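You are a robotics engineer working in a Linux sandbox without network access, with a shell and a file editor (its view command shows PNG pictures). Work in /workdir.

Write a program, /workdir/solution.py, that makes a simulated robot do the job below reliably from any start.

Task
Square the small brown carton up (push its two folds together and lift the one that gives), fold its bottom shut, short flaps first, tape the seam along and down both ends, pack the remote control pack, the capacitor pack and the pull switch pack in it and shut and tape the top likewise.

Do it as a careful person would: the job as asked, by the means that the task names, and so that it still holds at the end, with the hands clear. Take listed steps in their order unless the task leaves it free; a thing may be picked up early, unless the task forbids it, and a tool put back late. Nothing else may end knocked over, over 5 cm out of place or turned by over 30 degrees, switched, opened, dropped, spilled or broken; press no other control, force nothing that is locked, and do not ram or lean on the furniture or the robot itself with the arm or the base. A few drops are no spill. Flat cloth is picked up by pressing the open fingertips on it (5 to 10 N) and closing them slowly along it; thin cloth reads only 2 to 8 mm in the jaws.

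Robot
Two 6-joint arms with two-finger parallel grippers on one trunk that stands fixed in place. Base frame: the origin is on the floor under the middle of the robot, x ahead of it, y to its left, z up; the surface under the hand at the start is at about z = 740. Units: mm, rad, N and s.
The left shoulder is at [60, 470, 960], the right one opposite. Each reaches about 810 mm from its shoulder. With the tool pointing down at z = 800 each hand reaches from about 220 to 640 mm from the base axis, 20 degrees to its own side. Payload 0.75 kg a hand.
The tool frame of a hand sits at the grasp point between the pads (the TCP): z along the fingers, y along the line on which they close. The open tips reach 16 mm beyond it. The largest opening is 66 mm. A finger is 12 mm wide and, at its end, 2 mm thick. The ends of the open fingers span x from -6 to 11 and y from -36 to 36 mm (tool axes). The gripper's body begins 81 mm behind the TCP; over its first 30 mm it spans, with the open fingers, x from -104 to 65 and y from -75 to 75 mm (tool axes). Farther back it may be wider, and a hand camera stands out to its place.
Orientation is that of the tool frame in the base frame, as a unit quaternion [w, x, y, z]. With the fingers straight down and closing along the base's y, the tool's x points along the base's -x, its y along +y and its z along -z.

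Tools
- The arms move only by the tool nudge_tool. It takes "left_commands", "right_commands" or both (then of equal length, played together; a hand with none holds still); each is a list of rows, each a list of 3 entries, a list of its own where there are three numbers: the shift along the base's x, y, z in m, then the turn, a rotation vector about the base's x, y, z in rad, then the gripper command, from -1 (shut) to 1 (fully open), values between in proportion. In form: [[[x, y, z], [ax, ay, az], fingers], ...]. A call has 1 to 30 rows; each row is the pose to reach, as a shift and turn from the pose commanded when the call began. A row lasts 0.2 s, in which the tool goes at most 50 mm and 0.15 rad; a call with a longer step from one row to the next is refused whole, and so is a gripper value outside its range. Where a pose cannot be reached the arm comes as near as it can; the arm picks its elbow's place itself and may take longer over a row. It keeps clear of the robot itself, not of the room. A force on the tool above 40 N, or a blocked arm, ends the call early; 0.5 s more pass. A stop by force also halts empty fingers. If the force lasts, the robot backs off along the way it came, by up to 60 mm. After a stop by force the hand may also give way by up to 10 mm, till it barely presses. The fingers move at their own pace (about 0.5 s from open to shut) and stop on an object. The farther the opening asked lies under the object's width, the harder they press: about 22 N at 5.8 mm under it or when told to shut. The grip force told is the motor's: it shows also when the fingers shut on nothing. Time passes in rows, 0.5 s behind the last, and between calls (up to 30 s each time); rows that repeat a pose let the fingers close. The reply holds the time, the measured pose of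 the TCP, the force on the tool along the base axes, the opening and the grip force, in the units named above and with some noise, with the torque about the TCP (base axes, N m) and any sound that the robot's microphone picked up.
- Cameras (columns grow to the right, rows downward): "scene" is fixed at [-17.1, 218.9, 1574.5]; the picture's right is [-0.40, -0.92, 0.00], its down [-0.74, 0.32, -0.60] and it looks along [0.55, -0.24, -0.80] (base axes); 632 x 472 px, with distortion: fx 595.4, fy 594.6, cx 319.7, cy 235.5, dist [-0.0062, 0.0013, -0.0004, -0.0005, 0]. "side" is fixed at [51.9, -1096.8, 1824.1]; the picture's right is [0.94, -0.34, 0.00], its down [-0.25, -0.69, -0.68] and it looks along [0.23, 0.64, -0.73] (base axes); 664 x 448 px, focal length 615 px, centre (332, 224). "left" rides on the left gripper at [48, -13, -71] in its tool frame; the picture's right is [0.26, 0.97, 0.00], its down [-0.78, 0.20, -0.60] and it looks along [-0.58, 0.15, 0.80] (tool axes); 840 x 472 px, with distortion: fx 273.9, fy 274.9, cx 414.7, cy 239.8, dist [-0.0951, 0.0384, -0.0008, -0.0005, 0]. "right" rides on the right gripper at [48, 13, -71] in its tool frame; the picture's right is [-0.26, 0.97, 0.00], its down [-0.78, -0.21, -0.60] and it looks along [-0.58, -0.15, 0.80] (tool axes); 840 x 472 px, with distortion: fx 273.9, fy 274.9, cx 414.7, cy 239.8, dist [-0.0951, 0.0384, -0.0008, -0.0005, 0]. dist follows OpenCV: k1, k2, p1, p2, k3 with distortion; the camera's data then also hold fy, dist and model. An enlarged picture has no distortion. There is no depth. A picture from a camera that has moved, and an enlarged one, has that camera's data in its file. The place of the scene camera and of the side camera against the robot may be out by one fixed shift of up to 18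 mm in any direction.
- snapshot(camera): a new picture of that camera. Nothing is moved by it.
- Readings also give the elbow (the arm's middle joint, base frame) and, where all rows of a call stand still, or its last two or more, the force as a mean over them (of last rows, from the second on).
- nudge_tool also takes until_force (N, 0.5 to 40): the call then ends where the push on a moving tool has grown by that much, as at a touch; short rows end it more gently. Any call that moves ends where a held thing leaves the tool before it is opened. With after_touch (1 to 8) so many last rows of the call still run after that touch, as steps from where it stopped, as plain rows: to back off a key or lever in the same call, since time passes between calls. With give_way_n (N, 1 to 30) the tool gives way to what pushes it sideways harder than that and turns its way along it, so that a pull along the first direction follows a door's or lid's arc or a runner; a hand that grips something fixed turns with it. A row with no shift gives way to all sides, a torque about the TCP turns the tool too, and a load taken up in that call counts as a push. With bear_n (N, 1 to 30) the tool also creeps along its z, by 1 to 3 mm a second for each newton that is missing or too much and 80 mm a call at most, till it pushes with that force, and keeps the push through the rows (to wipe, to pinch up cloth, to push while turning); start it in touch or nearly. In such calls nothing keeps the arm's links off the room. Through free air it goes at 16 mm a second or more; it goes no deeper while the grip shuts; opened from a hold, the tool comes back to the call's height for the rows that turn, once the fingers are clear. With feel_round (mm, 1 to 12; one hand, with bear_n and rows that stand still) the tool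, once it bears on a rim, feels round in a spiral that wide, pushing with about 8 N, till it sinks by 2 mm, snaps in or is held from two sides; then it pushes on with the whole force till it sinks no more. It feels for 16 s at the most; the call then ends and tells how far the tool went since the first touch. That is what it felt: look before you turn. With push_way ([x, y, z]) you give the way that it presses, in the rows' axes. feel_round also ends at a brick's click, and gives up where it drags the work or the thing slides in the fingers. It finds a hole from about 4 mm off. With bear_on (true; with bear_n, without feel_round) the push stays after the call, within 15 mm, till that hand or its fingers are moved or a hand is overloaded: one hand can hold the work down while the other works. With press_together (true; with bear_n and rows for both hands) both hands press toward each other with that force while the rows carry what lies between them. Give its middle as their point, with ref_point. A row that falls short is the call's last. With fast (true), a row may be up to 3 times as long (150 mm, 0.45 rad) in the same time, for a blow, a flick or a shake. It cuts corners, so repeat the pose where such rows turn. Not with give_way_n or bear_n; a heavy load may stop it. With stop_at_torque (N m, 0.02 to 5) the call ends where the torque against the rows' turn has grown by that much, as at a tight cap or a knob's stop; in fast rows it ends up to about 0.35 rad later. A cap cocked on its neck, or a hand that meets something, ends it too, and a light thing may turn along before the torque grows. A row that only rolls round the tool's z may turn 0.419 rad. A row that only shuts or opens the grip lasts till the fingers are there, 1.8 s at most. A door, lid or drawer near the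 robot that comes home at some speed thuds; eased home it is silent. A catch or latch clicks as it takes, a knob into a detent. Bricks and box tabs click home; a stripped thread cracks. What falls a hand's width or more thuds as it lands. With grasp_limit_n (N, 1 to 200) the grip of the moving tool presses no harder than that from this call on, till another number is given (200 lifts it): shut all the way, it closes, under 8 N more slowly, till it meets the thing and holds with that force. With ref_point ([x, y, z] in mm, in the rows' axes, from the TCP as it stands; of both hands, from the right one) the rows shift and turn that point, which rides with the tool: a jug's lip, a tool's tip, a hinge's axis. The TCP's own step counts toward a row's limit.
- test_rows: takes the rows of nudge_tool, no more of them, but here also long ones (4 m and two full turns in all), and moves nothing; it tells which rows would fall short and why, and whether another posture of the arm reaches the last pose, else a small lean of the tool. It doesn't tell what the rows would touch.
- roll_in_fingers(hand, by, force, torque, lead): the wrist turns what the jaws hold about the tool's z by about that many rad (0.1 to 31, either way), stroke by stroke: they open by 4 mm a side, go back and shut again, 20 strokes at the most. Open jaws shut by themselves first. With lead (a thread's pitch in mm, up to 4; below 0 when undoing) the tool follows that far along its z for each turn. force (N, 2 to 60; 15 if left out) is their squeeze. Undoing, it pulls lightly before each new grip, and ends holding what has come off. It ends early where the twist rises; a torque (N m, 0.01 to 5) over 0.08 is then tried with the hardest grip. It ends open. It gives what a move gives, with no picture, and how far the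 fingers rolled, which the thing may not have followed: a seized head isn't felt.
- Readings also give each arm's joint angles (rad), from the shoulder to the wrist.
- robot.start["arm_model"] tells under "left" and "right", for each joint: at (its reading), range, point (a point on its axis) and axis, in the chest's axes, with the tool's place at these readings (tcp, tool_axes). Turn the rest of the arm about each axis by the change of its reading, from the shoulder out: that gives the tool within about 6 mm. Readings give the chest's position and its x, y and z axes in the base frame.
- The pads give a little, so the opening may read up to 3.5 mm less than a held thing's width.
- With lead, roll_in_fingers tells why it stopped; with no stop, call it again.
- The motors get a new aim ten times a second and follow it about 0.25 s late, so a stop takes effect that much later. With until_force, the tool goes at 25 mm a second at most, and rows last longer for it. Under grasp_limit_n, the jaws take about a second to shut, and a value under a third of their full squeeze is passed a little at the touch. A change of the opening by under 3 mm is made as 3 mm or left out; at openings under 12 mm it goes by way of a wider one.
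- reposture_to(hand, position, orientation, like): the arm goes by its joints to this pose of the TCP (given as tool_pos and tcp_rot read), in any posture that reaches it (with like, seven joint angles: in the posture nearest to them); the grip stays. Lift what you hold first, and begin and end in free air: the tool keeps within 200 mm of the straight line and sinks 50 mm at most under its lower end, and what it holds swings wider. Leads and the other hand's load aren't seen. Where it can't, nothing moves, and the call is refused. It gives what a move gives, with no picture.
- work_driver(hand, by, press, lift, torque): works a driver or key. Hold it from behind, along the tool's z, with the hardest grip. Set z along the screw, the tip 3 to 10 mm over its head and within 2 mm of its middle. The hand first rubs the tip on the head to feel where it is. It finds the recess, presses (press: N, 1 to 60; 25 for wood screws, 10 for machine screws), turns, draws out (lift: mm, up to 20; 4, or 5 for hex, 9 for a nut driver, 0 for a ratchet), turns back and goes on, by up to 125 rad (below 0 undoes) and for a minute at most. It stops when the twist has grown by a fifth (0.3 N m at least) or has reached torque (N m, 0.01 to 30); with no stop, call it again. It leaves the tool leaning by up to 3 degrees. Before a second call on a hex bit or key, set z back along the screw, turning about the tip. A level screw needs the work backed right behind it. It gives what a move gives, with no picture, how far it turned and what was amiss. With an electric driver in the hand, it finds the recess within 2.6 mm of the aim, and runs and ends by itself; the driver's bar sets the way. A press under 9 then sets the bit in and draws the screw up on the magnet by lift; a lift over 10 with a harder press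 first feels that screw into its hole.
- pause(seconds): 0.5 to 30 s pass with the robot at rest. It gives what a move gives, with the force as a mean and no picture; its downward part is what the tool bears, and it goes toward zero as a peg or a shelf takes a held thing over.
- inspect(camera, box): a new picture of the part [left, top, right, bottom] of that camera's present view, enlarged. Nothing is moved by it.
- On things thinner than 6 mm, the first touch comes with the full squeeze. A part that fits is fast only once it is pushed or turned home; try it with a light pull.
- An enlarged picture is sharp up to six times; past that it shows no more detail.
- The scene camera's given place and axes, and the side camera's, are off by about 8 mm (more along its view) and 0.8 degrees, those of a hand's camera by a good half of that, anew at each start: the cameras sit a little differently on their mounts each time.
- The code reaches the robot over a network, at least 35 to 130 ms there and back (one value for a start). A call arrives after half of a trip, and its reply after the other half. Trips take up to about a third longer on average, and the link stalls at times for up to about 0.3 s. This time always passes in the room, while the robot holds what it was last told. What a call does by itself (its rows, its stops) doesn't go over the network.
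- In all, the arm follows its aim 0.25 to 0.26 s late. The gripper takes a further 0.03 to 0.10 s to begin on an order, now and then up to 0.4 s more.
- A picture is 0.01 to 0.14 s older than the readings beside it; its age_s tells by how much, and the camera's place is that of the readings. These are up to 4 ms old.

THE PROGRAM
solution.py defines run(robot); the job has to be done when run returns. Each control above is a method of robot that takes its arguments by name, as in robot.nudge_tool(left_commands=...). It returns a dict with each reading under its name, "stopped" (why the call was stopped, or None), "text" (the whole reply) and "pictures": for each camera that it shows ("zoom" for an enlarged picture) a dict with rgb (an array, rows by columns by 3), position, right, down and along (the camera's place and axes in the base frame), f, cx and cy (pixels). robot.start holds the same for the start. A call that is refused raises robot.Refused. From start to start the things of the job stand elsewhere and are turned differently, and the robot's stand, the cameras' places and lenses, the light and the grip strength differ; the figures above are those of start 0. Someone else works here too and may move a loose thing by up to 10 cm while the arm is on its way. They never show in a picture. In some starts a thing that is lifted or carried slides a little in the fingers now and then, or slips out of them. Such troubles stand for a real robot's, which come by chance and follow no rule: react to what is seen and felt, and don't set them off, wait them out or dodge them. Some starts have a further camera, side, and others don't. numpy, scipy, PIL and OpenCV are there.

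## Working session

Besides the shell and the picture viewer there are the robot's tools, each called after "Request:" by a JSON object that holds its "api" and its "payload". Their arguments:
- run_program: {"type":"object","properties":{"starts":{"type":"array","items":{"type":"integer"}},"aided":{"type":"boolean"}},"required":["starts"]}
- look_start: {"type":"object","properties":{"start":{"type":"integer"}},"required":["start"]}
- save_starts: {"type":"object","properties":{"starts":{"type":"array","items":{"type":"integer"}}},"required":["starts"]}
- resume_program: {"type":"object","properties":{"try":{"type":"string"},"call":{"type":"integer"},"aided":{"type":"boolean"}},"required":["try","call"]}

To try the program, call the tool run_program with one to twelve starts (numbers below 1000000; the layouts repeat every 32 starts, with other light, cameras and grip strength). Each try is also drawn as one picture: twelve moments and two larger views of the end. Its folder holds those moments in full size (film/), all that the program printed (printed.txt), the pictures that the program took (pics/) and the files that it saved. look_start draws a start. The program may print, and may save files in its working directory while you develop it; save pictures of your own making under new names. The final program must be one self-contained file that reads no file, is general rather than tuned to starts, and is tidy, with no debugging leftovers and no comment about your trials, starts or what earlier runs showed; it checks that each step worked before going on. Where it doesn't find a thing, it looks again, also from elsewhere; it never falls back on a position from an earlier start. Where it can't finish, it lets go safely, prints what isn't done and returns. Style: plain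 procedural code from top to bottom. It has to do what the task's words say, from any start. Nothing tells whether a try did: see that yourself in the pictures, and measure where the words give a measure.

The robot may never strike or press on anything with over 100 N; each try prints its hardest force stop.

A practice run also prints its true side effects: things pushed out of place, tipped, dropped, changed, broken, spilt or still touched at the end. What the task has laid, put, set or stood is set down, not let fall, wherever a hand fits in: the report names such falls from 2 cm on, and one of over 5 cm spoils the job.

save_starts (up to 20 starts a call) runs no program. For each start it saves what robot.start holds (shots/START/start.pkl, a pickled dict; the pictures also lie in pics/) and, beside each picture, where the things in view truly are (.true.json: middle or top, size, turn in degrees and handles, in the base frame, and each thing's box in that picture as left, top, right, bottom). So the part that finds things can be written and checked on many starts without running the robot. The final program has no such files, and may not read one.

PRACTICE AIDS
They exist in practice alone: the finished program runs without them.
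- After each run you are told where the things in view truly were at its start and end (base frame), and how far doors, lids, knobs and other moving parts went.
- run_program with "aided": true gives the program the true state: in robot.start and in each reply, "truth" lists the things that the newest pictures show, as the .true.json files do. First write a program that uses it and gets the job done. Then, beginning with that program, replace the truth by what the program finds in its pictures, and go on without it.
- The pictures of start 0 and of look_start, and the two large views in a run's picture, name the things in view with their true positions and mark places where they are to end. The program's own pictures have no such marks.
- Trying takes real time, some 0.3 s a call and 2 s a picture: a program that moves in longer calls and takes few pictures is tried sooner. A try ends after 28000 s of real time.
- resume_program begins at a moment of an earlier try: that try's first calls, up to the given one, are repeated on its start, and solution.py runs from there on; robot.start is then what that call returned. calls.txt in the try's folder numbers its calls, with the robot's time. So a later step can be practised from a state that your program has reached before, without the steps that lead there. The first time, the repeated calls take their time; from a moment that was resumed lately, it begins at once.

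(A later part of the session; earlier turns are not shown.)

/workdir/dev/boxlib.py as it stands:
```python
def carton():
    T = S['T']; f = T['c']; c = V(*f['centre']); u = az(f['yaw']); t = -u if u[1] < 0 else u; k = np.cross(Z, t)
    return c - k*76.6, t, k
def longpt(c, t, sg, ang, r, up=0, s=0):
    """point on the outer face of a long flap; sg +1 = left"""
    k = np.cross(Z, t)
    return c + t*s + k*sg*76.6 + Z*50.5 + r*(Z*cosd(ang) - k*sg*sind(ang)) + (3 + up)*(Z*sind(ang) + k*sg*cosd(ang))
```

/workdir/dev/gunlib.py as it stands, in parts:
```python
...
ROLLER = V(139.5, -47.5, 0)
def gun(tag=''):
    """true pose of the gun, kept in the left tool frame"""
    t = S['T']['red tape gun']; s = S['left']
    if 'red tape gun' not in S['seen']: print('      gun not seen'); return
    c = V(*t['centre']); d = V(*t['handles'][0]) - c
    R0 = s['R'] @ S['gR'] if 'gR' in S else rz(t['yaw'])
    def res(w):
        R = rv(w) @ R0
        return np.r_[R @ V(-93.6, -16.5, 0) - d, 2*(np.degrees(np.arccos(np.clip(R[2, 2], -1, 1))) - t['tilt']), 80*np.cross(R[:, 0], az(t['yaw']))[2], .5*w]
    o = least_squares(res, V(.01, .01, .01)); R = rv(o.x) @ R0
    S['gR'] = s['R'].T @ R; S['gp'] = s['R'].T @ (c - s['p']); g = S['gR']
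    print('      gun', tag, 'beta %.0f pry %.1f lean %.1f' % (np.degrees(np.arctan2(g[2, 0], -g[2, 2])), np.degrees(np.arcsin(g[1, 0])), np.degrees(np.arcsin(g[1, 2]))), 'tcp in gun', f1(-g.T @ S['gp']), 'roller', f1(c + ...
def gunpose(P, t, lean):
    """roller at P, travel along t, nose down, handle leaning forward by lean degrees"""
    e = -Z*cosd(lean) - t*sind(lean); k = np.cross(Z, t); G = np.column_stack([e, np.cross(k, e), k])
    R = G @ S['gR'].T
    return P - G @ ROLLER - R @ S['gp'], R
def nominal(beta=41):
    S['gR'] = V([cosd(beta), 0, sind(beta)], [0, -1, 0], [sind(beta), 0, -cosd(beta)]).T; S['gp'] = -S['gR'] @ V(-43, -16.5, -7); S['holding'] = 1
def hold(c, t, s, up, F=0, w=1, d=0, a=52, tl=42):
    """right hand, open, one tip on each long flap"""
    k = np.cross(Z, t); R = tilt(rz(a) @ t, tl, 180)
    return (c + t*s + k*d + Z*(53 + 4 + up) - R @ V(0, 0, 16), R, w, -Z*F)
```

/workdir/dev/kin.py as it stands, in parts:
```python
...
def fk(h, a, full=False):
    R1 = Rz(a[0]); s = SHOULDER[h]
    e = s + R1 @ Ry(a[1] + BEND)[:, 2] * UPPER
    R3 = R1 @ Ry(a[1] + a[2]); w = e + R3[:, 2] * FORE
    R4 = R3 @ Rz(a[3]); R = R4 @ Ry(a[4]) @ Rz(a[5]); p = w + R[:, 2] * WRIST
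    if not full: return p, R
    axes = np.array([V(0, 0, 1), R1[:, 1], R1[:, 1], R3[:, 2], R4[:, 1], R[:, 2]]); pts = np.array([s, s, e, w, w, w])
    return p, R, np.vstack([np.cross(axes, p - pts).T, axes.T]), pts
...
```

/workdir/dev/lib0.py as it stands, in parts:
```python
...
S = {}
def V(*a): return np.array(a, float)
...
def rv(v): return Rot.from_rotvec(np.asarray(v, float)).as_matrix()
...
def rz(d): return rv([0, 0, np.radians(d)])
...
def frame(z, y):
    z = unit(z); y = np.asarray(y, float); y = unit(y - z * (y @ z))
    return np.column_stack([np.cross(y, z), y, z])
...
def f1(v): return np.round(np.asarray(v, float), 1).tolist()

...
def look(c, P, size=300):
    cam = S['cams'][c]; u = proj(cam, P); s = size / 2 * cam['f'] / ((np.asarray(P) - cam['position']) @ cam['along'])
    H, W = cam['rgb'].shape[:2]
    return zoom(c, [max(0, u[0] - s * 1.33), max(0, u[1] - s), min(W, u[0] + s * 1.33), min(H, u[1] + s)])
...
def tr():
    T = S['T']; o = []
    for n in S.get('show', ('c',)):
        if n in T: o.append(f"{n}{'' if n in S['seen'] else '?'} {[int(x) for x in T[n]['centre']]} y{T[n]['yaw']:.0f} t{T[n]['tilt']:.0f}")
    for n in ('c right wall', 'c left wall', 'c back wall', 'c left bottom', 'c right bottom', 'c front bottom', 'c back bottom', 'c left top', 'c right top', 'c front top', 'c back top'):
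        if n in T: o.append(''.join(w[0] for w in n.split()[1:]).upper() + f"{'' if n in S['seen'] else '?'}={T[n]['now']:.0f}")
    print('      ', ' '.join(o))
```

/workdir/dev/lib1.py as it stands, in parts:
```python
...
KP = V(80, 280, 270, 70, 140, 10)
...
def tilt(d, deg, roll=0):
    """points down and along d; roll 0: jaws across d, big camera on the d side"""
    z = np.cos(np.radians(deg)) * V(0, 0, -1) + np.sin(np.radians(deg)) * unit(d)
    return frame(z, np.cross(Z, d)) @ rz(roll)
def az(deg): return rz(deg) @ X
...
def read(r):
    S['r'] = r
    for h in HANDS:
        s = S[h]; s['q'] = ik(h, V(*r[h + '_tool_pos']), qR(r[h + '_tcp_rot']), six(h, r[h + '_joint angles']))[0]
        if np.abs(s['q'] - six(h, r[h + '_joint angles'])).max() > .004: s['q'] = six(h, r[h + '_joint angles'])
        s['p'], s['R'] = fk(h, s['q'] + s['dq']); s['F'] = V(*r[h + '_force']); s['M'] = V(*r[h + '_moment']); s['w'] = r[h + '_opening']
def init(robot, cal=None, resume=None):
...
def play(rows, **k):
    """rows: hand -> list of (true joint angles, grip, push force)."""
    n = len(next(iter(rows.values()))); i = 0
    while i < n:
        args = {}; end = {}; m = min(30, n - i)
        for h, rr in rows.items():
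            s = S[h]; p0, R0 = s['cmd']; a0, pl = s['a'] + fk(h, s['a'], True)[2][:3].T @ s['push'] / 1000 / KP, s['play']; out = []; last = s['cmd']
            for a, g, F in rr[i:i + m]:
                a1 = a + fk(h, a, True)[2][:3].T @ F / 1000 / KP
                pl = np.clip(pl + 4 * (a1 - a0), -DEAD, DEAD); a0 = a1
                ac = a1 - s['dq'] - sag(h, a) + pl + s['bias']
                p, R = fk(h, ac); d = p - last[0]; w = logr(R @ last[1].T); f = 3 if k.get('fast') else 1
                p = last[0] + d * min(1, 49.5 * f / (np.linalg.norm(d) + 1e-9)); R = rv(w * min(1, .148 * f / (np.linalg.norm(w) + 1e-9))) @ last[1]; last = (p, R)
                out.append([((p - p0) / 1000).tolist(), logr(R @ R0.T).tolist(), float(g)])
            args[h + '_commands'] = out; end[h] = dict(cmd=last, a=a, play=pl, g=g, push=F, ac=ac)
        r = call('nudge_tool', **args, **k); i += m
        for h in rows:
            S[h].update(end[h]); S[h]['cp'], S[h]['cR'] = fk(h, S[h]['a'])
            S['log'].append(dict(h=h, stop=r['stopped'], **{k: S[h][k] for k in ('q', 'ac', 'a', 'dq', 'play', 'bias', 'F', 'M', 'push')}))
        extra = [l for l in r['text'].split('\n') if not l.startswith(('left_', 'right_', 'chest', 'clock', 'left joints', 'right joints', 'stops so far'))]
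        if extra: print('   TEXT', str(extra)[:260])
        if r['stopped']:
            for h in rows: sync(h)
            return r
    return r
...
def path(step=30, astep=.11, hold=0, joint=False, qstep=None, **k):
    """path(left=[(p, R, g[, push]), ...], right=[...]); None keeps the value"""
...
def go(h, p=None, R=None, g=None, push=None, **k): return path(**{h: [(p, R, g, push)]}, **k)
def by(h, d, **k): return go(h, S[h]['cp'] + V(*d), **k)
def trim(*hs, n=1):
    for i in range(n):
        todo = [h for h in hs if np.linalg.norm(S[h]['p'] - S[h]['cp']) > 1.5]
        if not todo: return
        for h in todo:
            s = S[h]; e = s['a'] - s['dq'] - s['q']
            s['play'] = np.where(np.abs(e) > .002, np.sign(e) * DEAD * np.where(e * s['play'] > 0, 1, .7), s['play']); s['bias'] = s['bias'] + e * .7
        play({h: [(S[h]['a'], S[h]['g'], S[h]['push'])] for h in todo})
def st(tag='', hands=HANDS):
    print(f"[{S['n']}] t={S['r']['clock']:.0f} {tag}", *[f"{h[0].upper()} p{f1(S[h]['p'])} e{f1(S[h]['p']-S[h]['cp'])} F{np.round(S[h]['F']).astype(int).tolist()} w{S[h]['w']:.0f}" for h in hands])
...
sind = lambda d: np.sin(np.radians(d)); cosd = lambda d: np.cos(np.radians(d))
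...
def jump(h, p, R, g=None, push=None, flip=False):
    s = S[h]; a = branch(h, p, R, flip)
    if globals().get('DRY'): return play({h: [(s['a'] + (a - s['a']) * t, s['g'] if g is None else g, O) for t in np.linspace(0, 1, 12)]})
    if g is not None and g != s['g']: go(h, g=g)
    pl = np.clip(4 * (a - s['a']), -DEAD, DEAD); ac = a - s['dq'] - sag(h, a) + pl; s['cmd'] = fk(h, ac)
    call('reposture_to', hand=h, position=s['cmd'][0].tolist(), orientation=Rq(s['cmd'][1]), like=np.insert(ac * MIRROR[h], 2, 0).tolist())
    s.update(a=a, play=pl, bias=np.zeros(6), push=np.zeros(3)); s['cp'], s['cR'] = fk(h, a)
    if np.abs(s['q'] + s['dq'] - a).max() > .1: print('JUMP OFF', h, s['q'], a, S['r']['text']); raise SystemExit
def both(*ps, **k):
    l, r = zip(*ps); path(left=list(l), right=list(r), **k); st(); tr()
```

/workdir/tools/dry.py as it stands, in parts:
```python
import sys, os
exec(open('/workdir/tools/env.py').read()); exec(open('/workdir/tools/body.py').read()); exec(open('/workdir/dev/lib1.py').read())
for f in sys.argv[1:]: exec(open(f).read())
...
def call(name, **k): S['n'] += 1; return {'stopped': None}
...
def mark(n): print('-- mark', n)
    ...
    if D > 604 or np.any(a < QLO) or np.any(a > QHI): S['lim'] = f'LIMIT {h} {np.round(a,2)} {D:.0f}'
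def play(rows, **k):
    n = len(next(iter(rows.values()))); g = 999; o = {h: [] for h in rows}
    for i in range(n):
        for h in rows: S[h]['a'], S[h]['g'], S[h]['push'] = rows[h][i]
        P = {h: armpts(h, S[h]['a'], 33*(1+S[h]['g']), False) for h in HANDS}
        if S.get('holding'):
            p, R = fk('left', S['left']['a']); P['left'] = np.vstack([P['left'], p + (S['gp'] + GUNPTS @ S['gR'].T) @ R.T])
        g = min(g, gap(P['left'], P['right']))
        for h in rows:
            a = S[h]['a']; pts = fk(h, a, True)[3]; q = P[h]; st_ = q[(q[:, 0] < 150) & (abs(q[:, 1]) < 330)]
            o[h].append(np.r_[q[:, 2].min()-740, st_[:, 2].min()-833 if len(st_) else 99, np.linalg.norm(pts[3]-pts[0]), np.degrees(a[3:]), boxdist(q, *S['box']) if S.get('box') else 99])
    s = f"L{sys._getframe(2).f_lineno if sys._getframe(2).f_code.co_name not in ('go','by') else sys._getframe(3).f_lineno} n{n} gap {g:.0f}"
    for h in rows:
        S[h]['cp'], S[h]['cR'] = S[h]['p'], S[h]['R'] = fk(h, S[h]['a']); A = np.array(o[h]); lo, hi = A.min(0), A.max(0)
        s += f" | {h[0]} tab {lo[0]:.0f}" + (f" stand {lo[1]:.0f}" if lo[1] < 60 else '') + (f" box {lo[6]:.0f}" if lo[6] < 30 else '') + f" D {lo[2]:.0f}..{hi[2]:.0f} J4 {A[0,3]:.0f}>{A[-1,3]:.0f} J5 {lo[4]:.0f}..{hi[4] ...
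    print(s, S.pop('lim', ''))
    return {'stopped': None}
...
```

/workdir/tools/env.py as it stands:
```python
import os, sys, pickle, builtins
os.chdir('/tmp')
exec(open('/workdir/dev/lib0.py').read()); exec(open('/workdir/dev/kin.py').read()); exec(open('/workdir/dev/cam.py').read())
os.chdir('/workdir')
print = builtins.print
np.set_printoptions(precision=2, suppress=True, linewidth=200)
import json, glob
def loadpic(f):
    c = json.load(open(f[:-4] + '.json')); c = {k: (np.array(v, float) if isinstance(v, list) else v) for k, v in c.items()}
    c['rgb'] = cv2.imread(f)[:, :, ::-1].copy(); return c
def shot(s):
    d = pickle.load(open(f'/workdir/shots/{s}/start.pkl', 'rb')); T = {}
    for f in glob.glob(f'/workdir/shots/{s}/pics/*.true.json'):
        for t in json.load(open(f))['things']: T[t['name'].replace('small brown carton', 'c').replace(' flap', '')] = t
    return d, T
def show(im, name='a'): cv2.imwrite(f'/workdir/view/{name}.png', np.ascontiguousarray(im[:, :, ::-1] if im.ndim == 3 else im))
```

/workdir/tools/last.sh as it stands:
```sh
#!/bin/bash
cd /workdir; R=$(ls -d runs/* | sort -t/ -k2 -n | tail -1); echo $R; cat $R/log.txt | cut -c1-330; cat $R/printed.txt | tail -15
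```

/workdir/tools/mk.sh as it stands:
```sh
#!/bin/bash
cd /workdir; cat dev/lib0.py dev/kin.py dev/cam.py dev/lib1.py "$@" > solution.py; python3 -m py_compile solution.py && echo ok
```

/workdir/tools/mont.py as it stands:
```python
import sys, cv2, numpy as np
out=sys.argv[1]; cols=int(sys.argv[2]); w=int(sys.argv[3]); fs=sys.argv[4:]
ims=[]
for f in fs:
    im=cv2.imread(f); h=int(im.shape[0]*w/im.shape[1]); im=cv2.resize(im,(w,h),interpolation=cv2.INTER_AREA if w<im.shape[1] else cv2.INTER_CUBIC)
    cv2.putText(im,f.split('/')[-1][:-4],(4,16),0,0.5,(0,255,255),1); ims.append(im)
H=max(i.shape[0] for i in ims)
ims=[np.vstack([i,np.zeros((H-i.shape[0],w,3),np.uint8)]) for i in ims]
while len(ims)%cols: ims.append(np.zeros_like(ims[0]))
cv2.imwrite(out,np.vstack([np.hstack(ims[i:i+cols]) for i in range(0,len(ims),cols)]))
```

```bash
cd /workdir; cat > dev/steps.py <<'EOF'
def place(c1, psi):
    c, t, k = carton()
    def pinch(c, t, up, g):
        k = np.cross(Z, t); return (c + k*76.6 + Z*(127-50+up), frame(-Z, -k), g)
    jump('left', *pinch(c, t, 90, .3)); trim('left')
    path(left=[pinch(c, t, 0, .3)], step=15); trim('left'); go('left', g=-1, hold=1)
    path(left=[pinch(V(*c1, c[2]), az(psi), 1, -1)], step=10, astep=.06, hold=1)
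    go('left', g=.3, hold=1); by('left', Z*90); st('placed'); tr()
def shorts():
    c, t, k = carton()
    def tip(sg, ang, r, up=0):
        P = c + t*sg*110 + Z*47.5 + r*(Z*cosd(ang) - t*sg*sind(ang)) + (3 + up)*(Z*sind(ang) + t*sg*cosd(ang))
        R = tilt(-t*sg, 15, -90); P = P - R[:, 0]*12; R = rv(np.cross(R[:, 0], Z)*np.radians(-7)) @ R
        return (P - R @ V(0, 0, 16), R, -1)
    for h, sg in (('left', 1), ('right', -1)): jump(h, *tip(sg, 60, 45, 60))
    both([tip(sg, 60, 42) for sg in (1, -1)]); trim('left', 'right')
    both(*[[tip(sg, a, 42) for sg in (1, -1)] for a in np.linspace(70, 150, 7)], step=12)
    call('pause', seconds=15); tr()
    both(*[[tip(sg, a, 42) for sg in (1, -1)] for a in np.linspace(148, 60, 5)], [tip(sg, 60, 45, 100) for sg in (1, -1)], step=15)
def longs():
    c, t, k = carton()
    RL = tilt(-k, 30, 180); RR = tilt(rz(55) @ t, 38, 180)
    def L(ang, r=55, up=0, F=0): return (longpt(c, t, 1, ang, r, up) - RL @ V(0, 0, 16), RL, -1, -F*(k*cosd(ang) + Z*sind(ang)))
    def Rr(ang, r=55, up=0, F=0): return (longpt(c, t, -1, ang, r, up+2, 0) - RR @ V(0, 0, 16), RR, -1, F*(k*cosd(ang) - Z*sind(ang)))
    jump('left', *L(0, 110, 40)); jump('right', *Rr(0, 110, 40))
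    both((L(0, 55, 25), Rr(0, 55, 25))); trim('left', 'right')
    both(*[(L(a, F=F), Rr(a, F=F)) for a, F in ((0, 0), (5, 5), (15, 9), (30, 9))], step=5)
    both(*[(L(a, F=F), Rr(a, F=F)) for a, F in ((45, 8), (60, 8), (75, 8), (90, 9))], step=6)
    call('pause', seconds=10); tr()
    both(*[(L(a), Rr(a)) for a in (70, 50, 30)], step=10)
    path(left=[(S['left']['cp'] + V(0, 60, 70),)], right=[(S['right']['cp'] + V(0, -30, 70),)])
def take_gun():
    G = S['T']['red tape gun']; g = V(*G['centre']); e = az(G['yaw']); n = np.cross(Z, e)
    P = g - e*42 - n*16.5; P[2] = 762; R = frame(-Z, -n)
    jump('left', P + Z*150, R, .6)
    go('left', P + Z*50); trim('left')
    go('left', P, step=12); trim('left'); go('left', g=-1, hold=2, grasp_limit_n=13); gun()
    by('left', Z*135, step=12); gun()
    go('left', g=-1, hold=3, grasp_limit_n=200)
    by('left', Z*100, step=20); gun()
    if globals().get('DRY'): nominal(48)
    go('left', *gunpose(V(400, 330, 900), az(90), 0), joint=True); go('left', *gunpose(V(260, 230, 980), az(50), 0)); gun()
def G(s, z, lean, Fs=0, Fz=0, d=0, **kw):
    c, t, k = S['ctk']; K = np.column_stack([t, k, Z]); T = S['T']
    p, R = gunpose(c + t*s + Z*z + k*d, t, lean); go('left', p, R, None, t*Fs + Z*Fz, **{'step': 8, **kw})
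    if globals().get('DRY'): return
    s_ = S['left']; g0 = S['gR'], S['gp']; gun(None); c2, t2, _ = carton(); g = S['gR']
    print(f"[{S['n']}] want", s, z, lean, 'roller', f1((s_['p'] + s_['R'] @ (S['gp'] + g @ ROLLER) - c2) @ K), 'F', np.round(s_['F'] @ K), 'b%.0f p%.1f' % (np.degrees(np.arctan2(g[2, 0], -g[2, 2])), np.degrees(np.arcsin(g[1, 0]))), 'e%.0f' % (-g.T @ S['gp'])[0], 'w', s_['w'], 'box', f1((c2 - c) @ K), round(np.degrees(np.arcsin(t2 @ k))), 'FB %.0f' % T['c front bottom']['now'], [n for n in S['seen'] if 'tape' in n and 'gun' not in n])
    S['gR'], S['gp'] = g0
EOF
python3 - <<'EOF'
s=open('/workdir/dev/gunlib.py').read()
s=s.replace("    print('      gun', tag,","    if tag is not None: print('      gun', tag,").replace("a=52, tl=42","a=60, tl=42")
open('/workdir/dev/gunlib.py','w').write(s)
EOF
cat > dev/e22.py <<'EOF'
def run(robot):
    init(robot, resume='/workdir/runs/034_start24/b.pkl'); T = S['T']
    path(left=[(S['left']['cp'] + Z*80,)], right=[(S['right']['cp'] + V(20, -130, 80),)])
    place((335, 25), 42)
    if globals().get('DRY'): T['c'].update(centre=V(335, 25, 866) + az(132)*76.6, yaw=42-180)
    shorts(); longs(); mark('a'); take_gun()
    c, t, k = carton()
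    go('right', *hold(c, t, 60, 70)); trim('right')
    path(right=[hold(c, t, 60, u, F) for u, F in ((25, 2), (8, 6), (0, 10), (0, 14))], step=8); st(); tr()
    S['ctk'] = c, t, k = carton(); S['box'] = (c - Z*37, np.column_stack([t, k, Z]), V(113, 78, 90))
    path(left=[gunpose(c - t*160 + k*130 + Z*80, t, 0), gunpose(c - t*150 + Z*5, t, 0)]); trim('left'); st(); gun(); tr()
    mark('b')
    G(-132, 5, 0); G(-125, 5, 0, 2); G(-125, 5, 0, 5); look('side', c - t*113, 160)
    G(-125, 25, 0, 5); G(-125, 45, 0, 5); look('side', c - t*113 + Z*30, 160)
    G(-125, 53, 0, 4); G(-122, 61, 0, 3, -3); G(-113, 65, 0, 1, -5); G(-95, 65, 0, 0, -6); G(-75, 65, 0, 0, -6); look('side', c - t*113 + Z*30, 200)
    mark('c')
EOF
python3 tools/dry.py dev/gunlib.py dev/boxlib.py dev/steps.py dev/e22.py | cut -c1-170; tools/mk.sh dev/gunlib.py dev/boxlib.py dev/steps.py dev/e22.py
```

```text
L3 n6 gap 130 | l tab 218 D 371..413 J4 -7>-6 J5 56..69 J6 -69>-70 | r tab 198 D 481..505 J4 16>17 J5 72..81 J6 -150>-159 
L5 n12 gap 68 | l tab 199 D 413..530 J4 -6>0 J5 69..92 J6 -70>-0 
L6 n6 gap 68 | l tab 198 D 490..522 J4 0>0 J5 75..89 J6 -0>-0 
L6 n2 gap 94 | l tab 198 D 490..490 J4 0>0 J5 75..75 J6 -0>-0 
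L7 n21 gap 93 | l tab 198 D 484..489 J4 0>0 J5 75..75 J6 4>78 
L8 n2 gap 149 | l tab 199 D 484..484 J4 0>0 J5 75..75 J6 78>78 
L114 n3 gap 112 | l tab 200 D 496..525 J4 0>0 J5 80..91 J6 78>78 
L15 n12 gap 80 | l tab 193 D 525..558 J4 0>-16 J5 87..91 J6 78>8 
L15 n12 gap 96 | r tab 204 D 477..481 J4 17>0 J5 65..81 J6 -159>-65 
L150 n3 gap 49 | l tab 193 D 535..550 J4 -16>-16 J5 77..83 J6 8>8 | r tab 199 D 476..476 J4 0>1 J5 58..62 J6 -65>-66 
L150 n7 gap 34 | l tab 155 D 519..533 J4 -16>-17 J5 68..75 J6 8>12 | r tab 155 D 447..477 J4 1>0 J5 47..57 J6 -67>-66 
L150 n16 gap 35 | l tab 156 D 519..577 J4 -17>-16 J5 68..96 J6 12>8 | r tab 156 D 448..480 J4 0>-0 J5 47..70 J6 -66>-64 
L25 n12 gap 28 | l tab 192 D 394..577 J4 -16>11 J5 52..96 J6 8>157 
L25 n12 gap 75 | r tab 199 D 480..519 J4 -0>35 J5 69..70 J6 -64>111 
L150 n2 gap 209 | l tab 215 D 373..383 J4 12>13 J5 41..46 J6 156>155 | r tab 197 D 495..506 J4 36>38 J5 60..64 J6 109>106 
L150 n11 gap 103 | l tab 209 D 377..415 J4 13>11 J5 41..42 J6 156>159 | r tab 197 D 493..495 J4 37>36 J5 55..60 J6 107>112 
L150 n12 gap 41 | l tab 191 D 417..425 J4 11>12 J5 35..41 J6 159>158 | r tab 190 D 481..492 J4 36>39 J5 48..55 J6 112>110 
L150 n6 gap 46 | l tab 201 D 415..425 J4 11>11 J5 37..42 J6 159>159 | r tab 195 D 483..493 J4 38>36 J5 49..55 J6 111>112 
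L31 n4 gap 121 | l tab 211 D 409..412 J4 10>6 J5 44..52 J6 161>168 | r tab 198 D 494..504 J4 36>34 J5 58..65 J6 113>116 
-- mark a
L35 n12 gap 176 | l tab 177 D 380..410 J4 6>0 J5 52..62 J6 168>147 
L36 n4 gap 307 | l tab 77 D 352..371 J4 0>0 J5 43..57 J6 147>147 
L37 n5 gap 335 | l tab 27 D 348..351 J4 0>0 J5 35..41 J6 147>147 
L37 n3 gap 355 | l tab 27 D 348..348 J4 0>0 J5 35..35 J6 147>147 
L114 n12 gap 304 | l tab 38 D 348..374 J4 0>0 J5 36..59 J6 147>147 
L39 n4 gap 304 | l tab 162 D 374..374 J4 0>0 J5 59..59 J6 147>147 
L114 n5 gap 299 | l tab 182 D 382..421 J4 0>0 J5 63..78 J6 147>147 
L42 n29 gap 245 | l tab 101 D 385..420 J4 1>32 J5 53..77 J6 140>-51 
L42 n7 gap 216 | l tab 158 D 381..404 J4 29>19 J5 54..64 J6 -47>-28 
L8 n4 gap 149 | r tab 189 D 516..561 J4 35>37 J5 64..65 J6 116>117 
L9 n11 gap 150 | r tab 188 D 541..559 J4 37>41 J5 56..64 J6 116>109 
L11 n15 gap 92 | l tab 118 box 25 D 409..533 J4 22>28 J5 55..67 J6 -34>-45 
-- mark b
L45 n3 gap 83 | l tab 118 box 7 D 524..530 J4 28>27 J5 53..55 J6 -44>-43 
L45 n1 gap 76 | l tab 118 box -0 D 521..521 J4 27>27 J5 53..53 J6 -43>-43 
L45 n1 gap 76 | l tab 118 box -0 D 521..521 J4 27>27 J5 53..53 J6 -43>-43 
L45 n3 gap 76 | l tab 124 box -0 D 524..530 J4 27>26 J5 54..56 J6 -42>-41 
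L45 n3 gap 73 | l tab 144 box -0 D 534..541 J4 25>25 J5 57..60 J6 -40>-39 
L45 n1 gap 72 | l tab 166 box -0 D 545..545 J4 24>24 J5 61..61 J6 -38>-38 
L45 n2 gap 69 | l tab 170 box 1 D 546..548 J4 24>24 J5 62..62 J6 -37>-37 
L45 n2 gap 60 | l tab 176 box 0 D 546..547 J4 24>23 J5 62..62 J6 -36>-36 
L45 n3 gap 45 | l tab 178 box -2 D 538..543 J4 23>22 J5 60..62 J6 -35>-34 
L45 n3 gap 28 | l tab 177 box -2 D 531..536 J4 22>21 J5 59..60 J6 -34>-32 
-- mark c
ok
```

Request:
{"api": "resume_program", "payload": {"try": "034_start24", "call": 59, "aided": true}}

```text
start 24: the program ran to its end; ended at 243 s after 54 calls; force stops 0; side effects: spares carton back bottom is still touched; spares carton front bottom is still touched; tape gun is still touched; picture: runs/044_start24/film.png
truly, at the start (base frame, mm): small brown carton middle [378.0, 115.0, 742.0], turned -90.0 degrees; remote control pack middle [573.0, -40.0, 755.0], turned -91.0 degrees; small brown carton inside top [333.0, 115.0, 818.0], turned -90.0 degrees; capacitor pack middle [573.0, -215.0, 759.0], turned -88.0 degrees; pull switch pack middle [483.0, -225.0, 757.0], turned -91.0 degrees; small brown carton left bottom flap middle [293.0, 150.0, 748.0], turned to 0.0 degrees (shut 90.0, open 0.0); small brown carton left wall middle [378.0, 150.0, 748.0], turned to 2.0 degrees (shut 90.0, open 0.0); small brown carton front bottom flap middle [289.0, 115.0, 742.0], turned to 0.0 degrees (shut 90.0, open 0.0); small brown carton back bottom flap middle [289.0, -35.0, 751.0], turned to 0.0 degrees (shut 90.0, open 0.0); small brown carton right bottom flap middle [293.0, -70.0, 744.0], turned to -0.0 degrees (shut 90.0, open 0.0); small brown carton back wall middle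 [378.0, -35.0, 751.0], turned to 178.0 degrees (shut 90.0, open 0.0); small brown carton left top flap middle [463.0, 150.0, 748.0], turned to 0.0 degrees (shut 90.0, open 0.0); small brown carton right wall middle [378.0, -70.0, 744.0], turned to 2.0 degrees (shut 90.0, open 0.0); small brown carton front top flap middle [467.0, 115.0, 742.0], turned to 0.0 degrees (shut 90.0, open 0.0); small brown carton back top flap middle [467.0, -35.0, 751.0], turned to 0.0 degrees (shut 90.0, open 0.0); small brown carton right top flap middle [463.0, -70.0, 744.0], turned to -0.0 degrees (shut 90.0, open 0.0)
truly, at the end (base frame, mm): small brown carton middle [272.0, 91.0, 866.0], turned -138.0 degrees; remote control pack middle [573.0, -40.0, 755.0], turned -91.0 degrees; small brown carton inside top [324.0, 34.0, 911.0], turned -138.0 degrees; capacitor pack middle [573.0, -215.0, 759.0], turned -88.0 degrees; pull switch pack middle [483.0, -225.0, 757.0], turned -91.0 degrees; small brown carton left bottom flap middle [378.0, 83.0, 914.0], turned to 88.6 degrees (shut 90.0, open 0.0); small brown carton back bottom flap middle [352.0, 3.0, 932.0], turned to 66.1 degrees (shut 90.0, open 0.0); red tape gun middle [203.0, -66.0, 1056.0], turned -140.0 degrees; small brown carton front bottom flap middle [297.0, 64.0, 928.0], turned to 72.7 degrees (shut 90.0, open 0.0); small brown carton left wall middle [407.0, 109.0, 866.0], turned to 89.7 degrees (shut 90.0, open 0.0); small brown carton back wall middle [375.0, -23.0, 866.0], turned to 90.2 degrees (shut 90.0, open 0.0); small brown carton right bottom flap middle [269.0, -16.0, 914.0], turned to 88.5 degrees (shut 90.0, open 0.0); small brown carton left top flap middle [407.0, 109.0, 781.0], turned to -0.0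 degrees (shut 90.0, open 0.0); small brown carton right wall middle [241.0, -42.0, 866.0], turned to 89.7 degrees (shut 90.0, open 0.0); small brown carton back top flap middle [377.0, -26.0, 778.0], turned to -4.5 degrees (shut 90.0, open 0.0); small brown carton front top flap middle [275.0, 87.0, 778.0], turned to 7.1 degrees (shut 90.0, open 0.0)
truly, parts that move: small brown carton left bottom flap turns from 90 (shut) to 0 (open) degrees: 0 at the start, 0 to 138.7 on the way, 88.6 at the end; small brown carton left wall turns from 90 (shut) to 0 (open) degrees: 2 at the start, 2 to 90 on the way, 89.7 at the end; small brown carton front bottom flap turns from 90 (shut) to 0 (open) degrees: 0 at the start, -1.5 to 90.3 on the way, 72.7 at the end; small brown carton back bottom flap turns from 90 (shut) to 0 (open) degrees: 0 at the start, -1.5 to 90.3 on the way, 66.1 at the end; small brown carton right bottom flap turns from 90 (shut) to 0 (open) degrees: -0 at the start, -0 to 138.1 on the way, 88.5 at the end; small brown carton back wall turns from 90 (shut) to 0 (open) degrees: 178 at the start, 90 to 178 on the way, 90.2 at the end; small brown carton left top flap turns from 90 (shut) to 0 (open) degrees: 0 at the start, 0 to 0 on the way, -0 at the end; small brown carton right wall turns from 90 (shut) to 0 (open) degrees: 2 at the start, 2 to 90 on the way, 89.7 at the end
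```

```bash
cd /workdir; tools/last.sh | sed 's/LW=[0-9]* BW=[0-9]* //; s/LT=.*//; s/roller \[[^]]*\] axis.*res//' | cut -c1-170; R=$(ls -d runs/* | tail -1); rm view/a.png; python3 tools/mont.py view/a.png 3 520 $(ls $R/pics/*.png | tail -3)
```

```text
runs/044_start24
[68] t=143 placed L p[285.3, 81.8, 1033.2] e[1.6, -0.1, -0.8] F[-1, -1, -3] w42 R p[335.6, -163.6, 1052.7] e[-4.1, -2.8, -0.0] F[3, 3, 1] w0
       c [281, 83, 866] y-137 t90 RW=88 LB=73 RB=72 FB=0 BB=-1 
[72] t=149  L p[398.7, 75.2, 952.2] e[0.6, 1.6, -0.2] F[0, -1, 3] w0 R p[268.4, -21.7, 952.6] e[0.1, -2.0, 0.1] F[-1, -3, 0] w0
       c [281, 83, 866] y-137 t90 RW=88 LB=73 RB=72 FB=0 BB=-1 
[74] t=152  L p[400.5, 73.2, 899.5] e[-5.8, -8.2, 5.5] F[0, -3, 5] w0 R p[263.9, -24.7, 898.9] e[3.7, 2.6, 5.0] F[4, 9, 0] w0
       c [281, 80, 866] y-136 t90 RW=88 LB=134 RB=138 FB=0 BB=-1 
       c [281, 80, 866] y-136 t90 RW=88 LB=139 RB=138 FB=0 BB=-1 
[76] t=171  L p[431.7, 105.1, 1043.5] e[-1.1, -0.8, 2.9] F[-8, 7, -4] w0 R p[234.4, -50.7, 1041.3] e[0.7, 1.3, 0.7] F[0, 1, -3] w0
       c [280, 82, 866] y-136 t90 RW=88 LB=84 RB=84 FB=0 BB=-1 
[79] t=178  L p[254.5, 106.5, 984.7] e[-0.5, -1.4, -0.6] F[0, 0, 2] w0 R p[405.3, -59.9, 984.9] e[-3.5, -0.4, 0.8] F[2, 2, 2] w0
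       c [280, 82, 866] y-136 t90 RW=88 LB=84 RB=84 FB=0 BB=-1 
[81] t=181  L p[292.4, 68.1, 978.2] e[0.7, -1.8, -1.3] F[-7, 10, 0] w0 R p[374.4, -21.8, 975.7] e[2.5, -0.6, -3.5] F[6, -3, 6] w0
       c [278, 78, 866] y-136 t90 RW=90 LB=85 RB=85 FB=32 BB=34 
[82] t=184  L p[310.9, 49.1, 932.6] e[-1.8, 0.9, -0.8] F[-1, 0, 15] w0 R p[355.8, -1.5, 932.9] e[6.1, -3.1, -1.2] F[1, -4, 17] w0
       c [277, 79, 866] y-136 t90 RW=90 LB=90 RB=90 FB=90 BB=90 
       c [277, 79, 866] y-136 t90 RW=90 LB=90 RB=90 FB=90 BB=90 
[84] t=197  L p[293.5, 71.3, 979.3] e[1.8, 1.4, -0.2] F[4, -5, 0] w0 R p[375.5, -20.1, 979.3] e[3.6, 1.2, 0.1] F[0, 1, -4] w0
       c [278, 79, 866] y-136 t90 RW=90 LB=87 RB=87 FB=53 BB=53 
MARK a call 85
      gun  beta -0 pry 0.2 lean 0.0 tcp in gun [-42.9, -17.1, -7.0]  0.4 w 22.0
      gun  beta 46 pry -0.6 lean 0.3 tcp in gun [-49.3, -17.0, -11.3]  1.2 w 22.0
      gun  beta 46 pry -0.2 lean -3.9 tcp in gun [-49.4, -15.6, -11.6]  0.2 w 21.7
      gun  beta 47 pry -0.8 lean 2.8 tcp in gun [-50.1, -19.3, -12.2]  0.9 w 21.7
[98] t=227  L p[248.4, 202.0, 1166.7] e[0.1, 3.9, -2.3] F[1, 0, -6] w22 R p[382.4, 56.0, 954.7] e[5.5, 0.9, 19.8] F[-1, -4, 29] w66
       c [273, 90, 866] y-138 t90 RW=90 LB=89 RB=88 FB=72 BB=66 
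[100] t=232  L p[199.8, -95.8, 1059.7] e[-0.2, -0.6, -0.9] F[0, 9, -6] w22 R p[381.7, 56.5, 954.4] e[4.8, 1.4, 19.5] F[-2, -4, 31] w66
      gun  beta 46 pry -0.5 lean -3.3 tcp in gun [-50.8, -18.0, -13.9]  0.6 w 21.7
       c [272, 90, 866] y-138 t90 RW=90 LB=89 RB=88 FB=73 BB=66 
MARK b call 100
[101] want -132 5 0 roller [-131.8, -3.6, -2.4] F [-5. -8. -3.] b47 p-1.0 e-50 w 21.7 box [-0.7, 0.7, 0.0] 0 FB 73 []
[102] want -125 5 0 roller [-129.4, -3.5, -4.4] F [-8. -9. -2.] b47 p-1.0 e-51 w 21.7 box [-0.7, 0.7, 0.0] 0 FB 73 []
[103] want -125 5 0 roller [-129.3, -5.2, -4.8] F [-8. -7. -4.] b47 p-1.3 e-50 w 21.7 box [-0.1, 1.4, 0.0] 0 FB 73 []
[105] want -125 25 0 roller [-131.5, -5.5, 14.3] F [-4. -1. -8.] b47 p-2.2 e-51 w 21.7 box [-0.1, 1.4, 0.0] 0 FB 73 []
[106] want -125 45 0 roller [-128.8, -7.0, 33.9] F [-4.  1. -8.] b47 p-1.4 e-50 w 21.7 box [-0.1, 1.4, 0.0] 0 FB 73 []
[108] want -125 53 0 roller [-129.8, -5.5, 46.6] F [ 0.  4. -6.] b47 p-1.8 e-50 w 21.7 box [-0.1, 1.4, 0.0] 0 FB 73 []
[109] want -122 61 0 roller [-129.6, -4.4, 50.9] F [-0.  3. -5.] b47 p-1.6 e-51 w 21.7 box [-0.1, 1.4, 0.0] 0 FB 73 []
[110] want -113 65 0 roller [-128.8, 1.0, 46.2] F [ -8. -10.  -2.] b47 p-1.3 e-50 w 21.7 box [-0.1, 1.4, 0.0] 0 FB 73 []
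   TEXT ['heard: rip']
[111] want -95 65 0 roller [-130.9, 6.7, 45.3] F [-10.  -9.  -1.] b47 p-2.4 e-50 w 21.7 box [-0.1, 1.4, 0.0] 0 FB 73 []
[112] want -75 65 0 roller [-128.0, 5.6, 45.4] F [-11.  -9.  -1.] b48 p-4.2 e-51 w 22.4 box [-0.1, 1.4, 0.0] 0 FB 73 []
MARK c call 113
```

View /workdir/view/a.png

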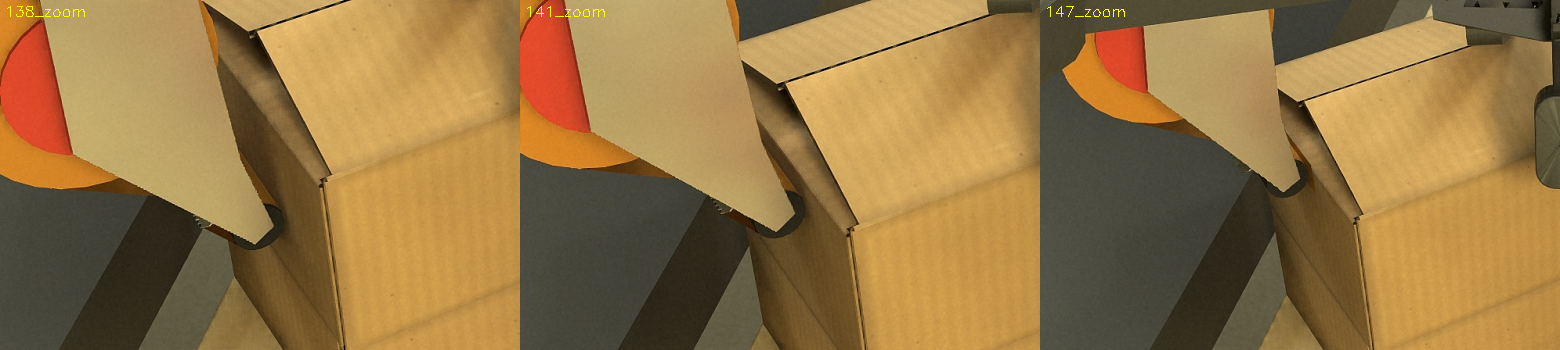

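```bash
cd /workdir
cat > dev/e23.py <<'EOF'
def run(robot):
    init(robot, resume='/workdir/runs/044_start24/c.pkl'); T = S['T']; c, t, k = S['ctk']
    G(-128, 48, 0); G(-145, 50, 0); look('side', c - t*113 + Z*30, 120)
    G(-175, 55, 0); look('side', c - t*113 + Z*30, 160)
    G(-200, 60, 0, d=40); look('side', c - t*113 + Z*30, 220)
EOF
tools/mk.sh dev/gunlib.py dev/boxlib.py dev/steps.py dev/e23.py
cat > tools/res.sh <<'EOF'
#!/bin/bash
# res.sh N [cols] [width]: latest log, short, and a montage of its last N pictures
cd /workdir; tools/last.sh | sed 's/LW=[0-9]* BW=[0-9]* //; s/LT=.*//; s/roller \[[^]]*\] axis.*res//' | cut -c1-${W:-170}; R=$(ls -d runs/* | sort -t/ -k2 -n | tail -1); rm -f view/a.png
[ "$1" != "" ] && python3 tools/mont.py view/a.png ${2:-3} ${3:-520} $(ls $R/pics/*.png | tail -$1)
exit 0
EOF
chmod +x tools/res.sh
```

```text
ok
```

Request:
{"api": "resume_program", "payload": {"try": "044_start24", "call": 113, "aided": true}}

```text
start 24: the program ran to its end; ended at 250 s after 7 calls; force stops 0; side effects: spares carton back bottom is still touched; spares carton front bottom is still touched; tape gun is still touched; picture: runs/045_start24/film.png
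truly, at the start (base frame, mm): small brown carton middle [378.0, 115.0, 742.0], turned -90.0 degrees; remote control pack middle [573.0, -40.0, 755.0], turned -91.0 degrees; small brown carton inside top [333.0, 115.0, 818.0], turned -90.0 degrees; capacitor pack middle [573.0, -215.0, 759.0], turned -88.0 degrees; pull switch pack middle [483.0, -225.0, 757.0], turned -91.0 degrees; small brown carton left bottom flap middle [293.0, 150.0, 748.0], turned to 0.0 degrees (shut 90.0, open 0.0); small brown carton left wall middle [378.0, 150.0, 748.0], turned to 2.0 degrees (shut 90.0, open 0.0); small brown carton front bottom flap middle [289.0, 115.0, 742.0], turned to 0.0 degrees (shut 90.0, open 0.0); small brown carton back bottom flap middle [289.0, -35.0, 751.0], turned to 0.0 degrees (shut 90.0, open 0.0); small brown carton right bottom flap middle [293.0, -70.0, 744.0], turned to -0.0 degrees (shut 90.0, open 0.0); small brown carton back wall middle [378.0, -35.0, 751.0], turned to 178.0 degrees (shut 90.0, open 0.0); small brown carton left top flap middle [463.0, 150.0, 748.0], turned to 0.0 degrees (shut 90.0, open 0.0); small brown carton right wall middle [378.0, -70.0, 744.0], turned to 2.0 degrees (shut 90.0, open 0.0); small brown carton front top flap middle [467.0, 115.0, 742.0], turned to 0.0 degrees (shut 90.0, open 0.0); small brown carton back top flap middle [467.0, -35.0, 751.0], turned to 0.0 degrees (shut 90.0, open 0.0); small brown carton right top flap middle [463.0, -70.0, 744.0], turned to -0.0 degrees (shut 90.0, open 0.0)
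truly, at the end (base frame, mm): small brown carton middle [282.0, 91.0, 866.0], turned -138.0 degrees; remote control pack middle [573.0, -40.0, 755.0], turned -91.0 degrees; small brown carton inside top [333.0, 34.0, 911.0], turned -138.0 degrees; capacitor pack middle [573.0, -215.0, 759.0], turned -88.0 degrees; pull switch pack middle [483.0, -225.0, 757.0], turned -91.0 degrees; small brown carton left bottom flap middle [385.0, 82.0, 913.0], turned to 90.1 degrees (shut 90.0, open 0.0); small brown carton back bottom flap middle [354.0, 1.0, 917.0], turned to 90.3 degrees (shut 90.0, open 0.0); small brown carton front bottom flap middle [308.0, 62.0, 917.0], turned to 90.3 degrees (shut 90.0, open 0.0); red tape gun middle [110.0, -105.0, 1055.0], turned -53.0 degrees; small brown carton left wall middle [414.0, 106.0, 866.0], turned to 87.4 degrees (shut 90.0, open 0.0); small brown carton back wall middle [380.0, -28.0, 866.0], turned to 92.6 degrees (shut 90.0, open 0.0); small brown carton right bottom flap middle [277.0, -19.0, 913.0], turned to 90.1 degrees (shut 90.0, open 0.0); small brown carton left top flap middle [414.0, 106.0, 782.0], turned to -0.0 degrees (shut 90.0, open 0.0); small brown carton back top flap middle [380.0, -28.0, 778.0], turned to 0.4 degrees (shut 90.0, open 0.0); small brown carton right wall middle [248.0, -43.0, 866.0], turned to 87.4 degrees (shut 90.0, open 0.0); small brown carton front top flap middle [282.0, 91.0, 778.0], turned to 0.0 degrees (shut 90.0, open 0.0)
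truly, parts that move: small brown carton left bottom flap turns from 90 (shut) to 0 (open) degrees: 0 at the start, 0 to 138.7 on the way, 90.1 at the end; small brown carton left wall turns from 90 (shut) to 0 (open) degrees: 2 at the start, 2 to 90 on the way, 87.4 at the end; small brown carton front bottom flap turns from 90 (shut) to 0 (open) degrees: 0 at the start, -1.5 to 90.3 on the way, 90.3 at the end; small brown carton back bottom flap turns from 90 (shut) to 0 (open) degrees: 0 at the start, -1.5 to 90.3 on the way, 90.3 at the end; small brown carton right bottom flap turns from 90 (shut) to 0 (open) degrees: -0 at the start, -0 to 138.1 on the way, 90.1 at the end; small brown carton back wall turns from 90 (shut) to 0 (open) degrees: 178 at the start, 90 to 178 on the way, 92.6 at the end; small brown carton left top flap turns from 90 (shut) to 0 (open) degrees: 0 at the start, 0 to 0 on the way, -0 at the end; small brown carton right wall turns from 90 (shut) to 0 (open) degrees: 2 at the start, 2 to 90 on the way, 87.4 at the end
```

```bash
cd /workdir; tools/res.sh 3
```

```text
runs/045_start24
[114] want -128 48 0 roller [-141.4, -3.4, 43.6] F [ 5.  7. -7.] b48 p-2.1 e-52 w 21.7 box [7.4, -5.3, 0.0] 0 FB 90 []
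[115] want -145 50 0 roller [-159.1, -3.7, 46.6] F [ 6.  8. -8.] b48 p-2.1 e-51 w 21.7 box [7.4, -5.3, 0.0] 0 FB 90 []
[117] want -175 55 0 roller [-188.5, -4.3, 49.9] F [ 7.  8. -9.] b49 p-2.0 e-52 w 21.7 box [7.4, -5.3, 0.0] 0 FB 90 []
   TEXT ['heard: snap']
[119] want -200 60 0 roller [-212.6, 43.5, 49.1] F [ -9. -10.  -1.] b48 p-2.0 e-51 w 21.7 box [7.4, -5.3, 0.0] 0 FB 90 []
```

View /workdir/view/a.png

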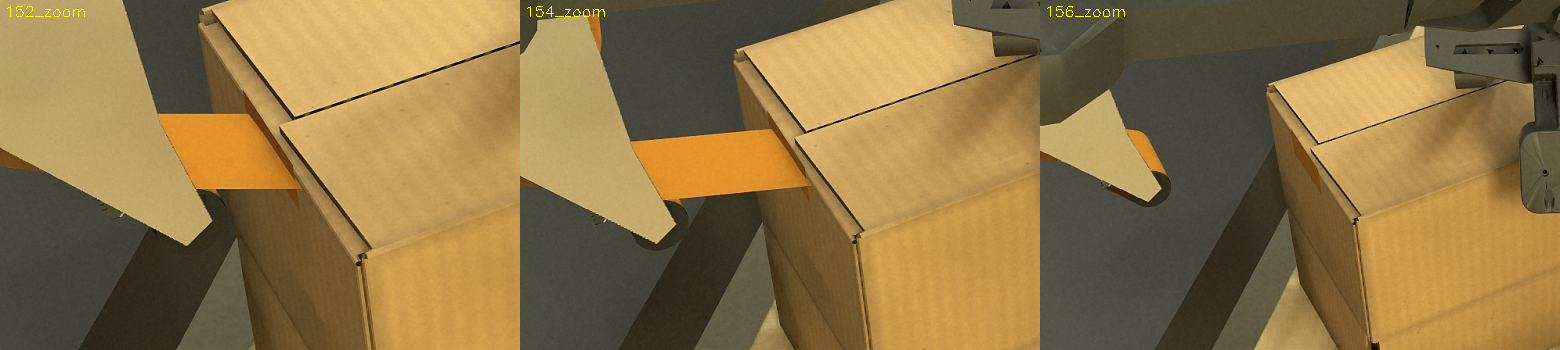

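```bash
cd /workdir
python3 - <<'EOF'
s=open('/workdir/dev/lib1.py').read()
s=s.replace("s['a'] + fk(h, s['a'], True)[2][:3].T @ s['push'] / 1000 / KP","s['a'] + lead(h, s['a'], s['push'])").replace("a + fk(h, a, True)[2][:3].T @ F / 1000 / KP","a + lead(h, a, F)")
s=s.replace("def play(rows, **k):","""def lead(h, a, F):
    p, R, J, _ = fk(h, a, True); tau = np.zeros(6)
    for f, r in ((F, S[h].get('at', O)), (Z * S[h].get('load', 0), S[h].get('cg', O))): tau += J.T @ np.r_[f, np.cross(R @ r, f)]
    return tau / 1000 / KP
def play(rows, **k):""")
open('/workdir/dev/lib1.py','w').write(s)
s=open('/workdir/dev/steps.py').read()
s=s.replace("    if globals().get('DRY'): nominal(48)\n","    if globals().get('DRY'): nominal(48)\n    S['left'].update(at=S['gp'] + S['gR'] @ ROLLER, load=3.4, cg=S['gp'] + S['gR'] @ V(25, 0, -5))\n")
s+='''def press_flaps(s=60):
    c, t, k = carton()
    go('right', *hold(c, t, s, 70, a=25)); trim('right')
    path(right=[hold(c, t, s, u, F, a=a) for u, F, a in ((35, 0, 25), (22, 3, 32), (8, 7, 44), (0, 10, 50), (0, 12, 50))], step=8); st(); tr()
'''
open('/workdir/dev/steps.py','w').write(s)
EOF
cat > dev/e24.py <<'EOF'
def run(robot):
    init(robot, resume='/workdir/runs/044_start24/a.pkl'); T = S['T']
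    take_gun(); press_flaps()
    S['ctk'] = c, t, k = carton(); S['box'] = (c - Z*37, np.column_stack([t, k, Z]), V(113, 78, 90))
    path(left=[gunpose(c - t*160 + k*130 + Z*80, t, 0), gunpose(c - t*150 + Z*5, t, 0)]); trim('left'); st(); gun(); tr()
    mark('b')
    G(-134, 5, 0)
    for F in (0, 2, 4, 6, 8, 10): G(-128, 5, 0, F)
    look('side', c - t*113, 160)
    G(-128, 25, 0, 8); G(-128, 45, 0, 8); look('side', c - t*113 + Z*30, 160)
    G(-128, 53, 0, 7); G(-125, 62, 0, 5, -4); G(-116, 65, 0, 2, -7); G(-100, 65, 0, 0, -8); look('side', c - t*113 + Z*30, 200)
    mark('c')
EOF
python3 tools/dry.py dev/gunlib.py dev/boxlib.py dev/steps.py dev/e24.py | cut -c1-170 | tail -19; tools/mk.sh dev/gunlib.py dev/boxlib.py dev/steps.py dev/e24.py
```

```text
L43 n7 gap 214 | l tab 158 D 381..404 J4 29>19 J5 54..64 J6 -47>-28 
L53 n5 gap 108 | r tab 195 D 505..517 J4 32>13 J5 40..60 J6 121>161 
L54 n12 gap 109 | r tab 189 D 505..523 J4 13>39 J5 34..47 J6 160>116 
L5 n15 gap 75 | l tab 118 box 25 D 409..541 J4 22>29 J5 58..69 J6 -34>-46 
-- mark b
L46 n2 gap 72 | l tab 117 box 9 D 532..536 J4 29>29 J5 56..57 J6 -46>-46 
L46 n1 gap 66 | l tab 118 box 3 D 529..529 J4 28>28 J5 55..55 J6 -45>-45 
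L46 n1 gap 66 | l tab 118 box 3 D 529..529 J4 28>28 J5 55..55 J6 -45>-45 
L46 n1 gap 66 | l tab 118 box 3 D 529..529 J4 28>28 J5 55..55 J6 -45>-45 
L46 n1 gap 66 | l tab 118 box 3 D 529..529 J4 28>28 J5 55..55 J6 -45>-45 
L46 n1 gap 66 | l tab 118 box 3 D 529..529 J4 28>28 J5 55..55 J6 -45>-45 
L46 n1 gap 66 | l tab 118 box 3 D 529..529 J4 28>28 J5 55..55 J6 -45>-45 
L46 n3 gap 66 | l tab 124 box 3 D 532..539 J4 28>27 J5 56..58 J6 -44>-43 
L46 n3 gap 62 | l tab 144 box 3 D 542..549 J4 27>26 J5 60..62 J6 -42>-41 
L46 n1 gap 59 | l tab 165 box 3 D 553..553 J4 26>26 J5 63..63 J6 -40>-40 
L46 n2 gap 58 | l tab 170 box 3 D 554..556 J4 26>25 J5 64..65 J6 -40>-39 
L46 n2 gap 49 | l tab 176 box 1 D 553..555 J4 25>25 J5 64..65 J6 -39>-38 
L46 n2 gap 33 | l tab 178 box -2 D 546..550 J4 24>24 J5 63..63 J6 -38>-37 
-- mark c
ok
```

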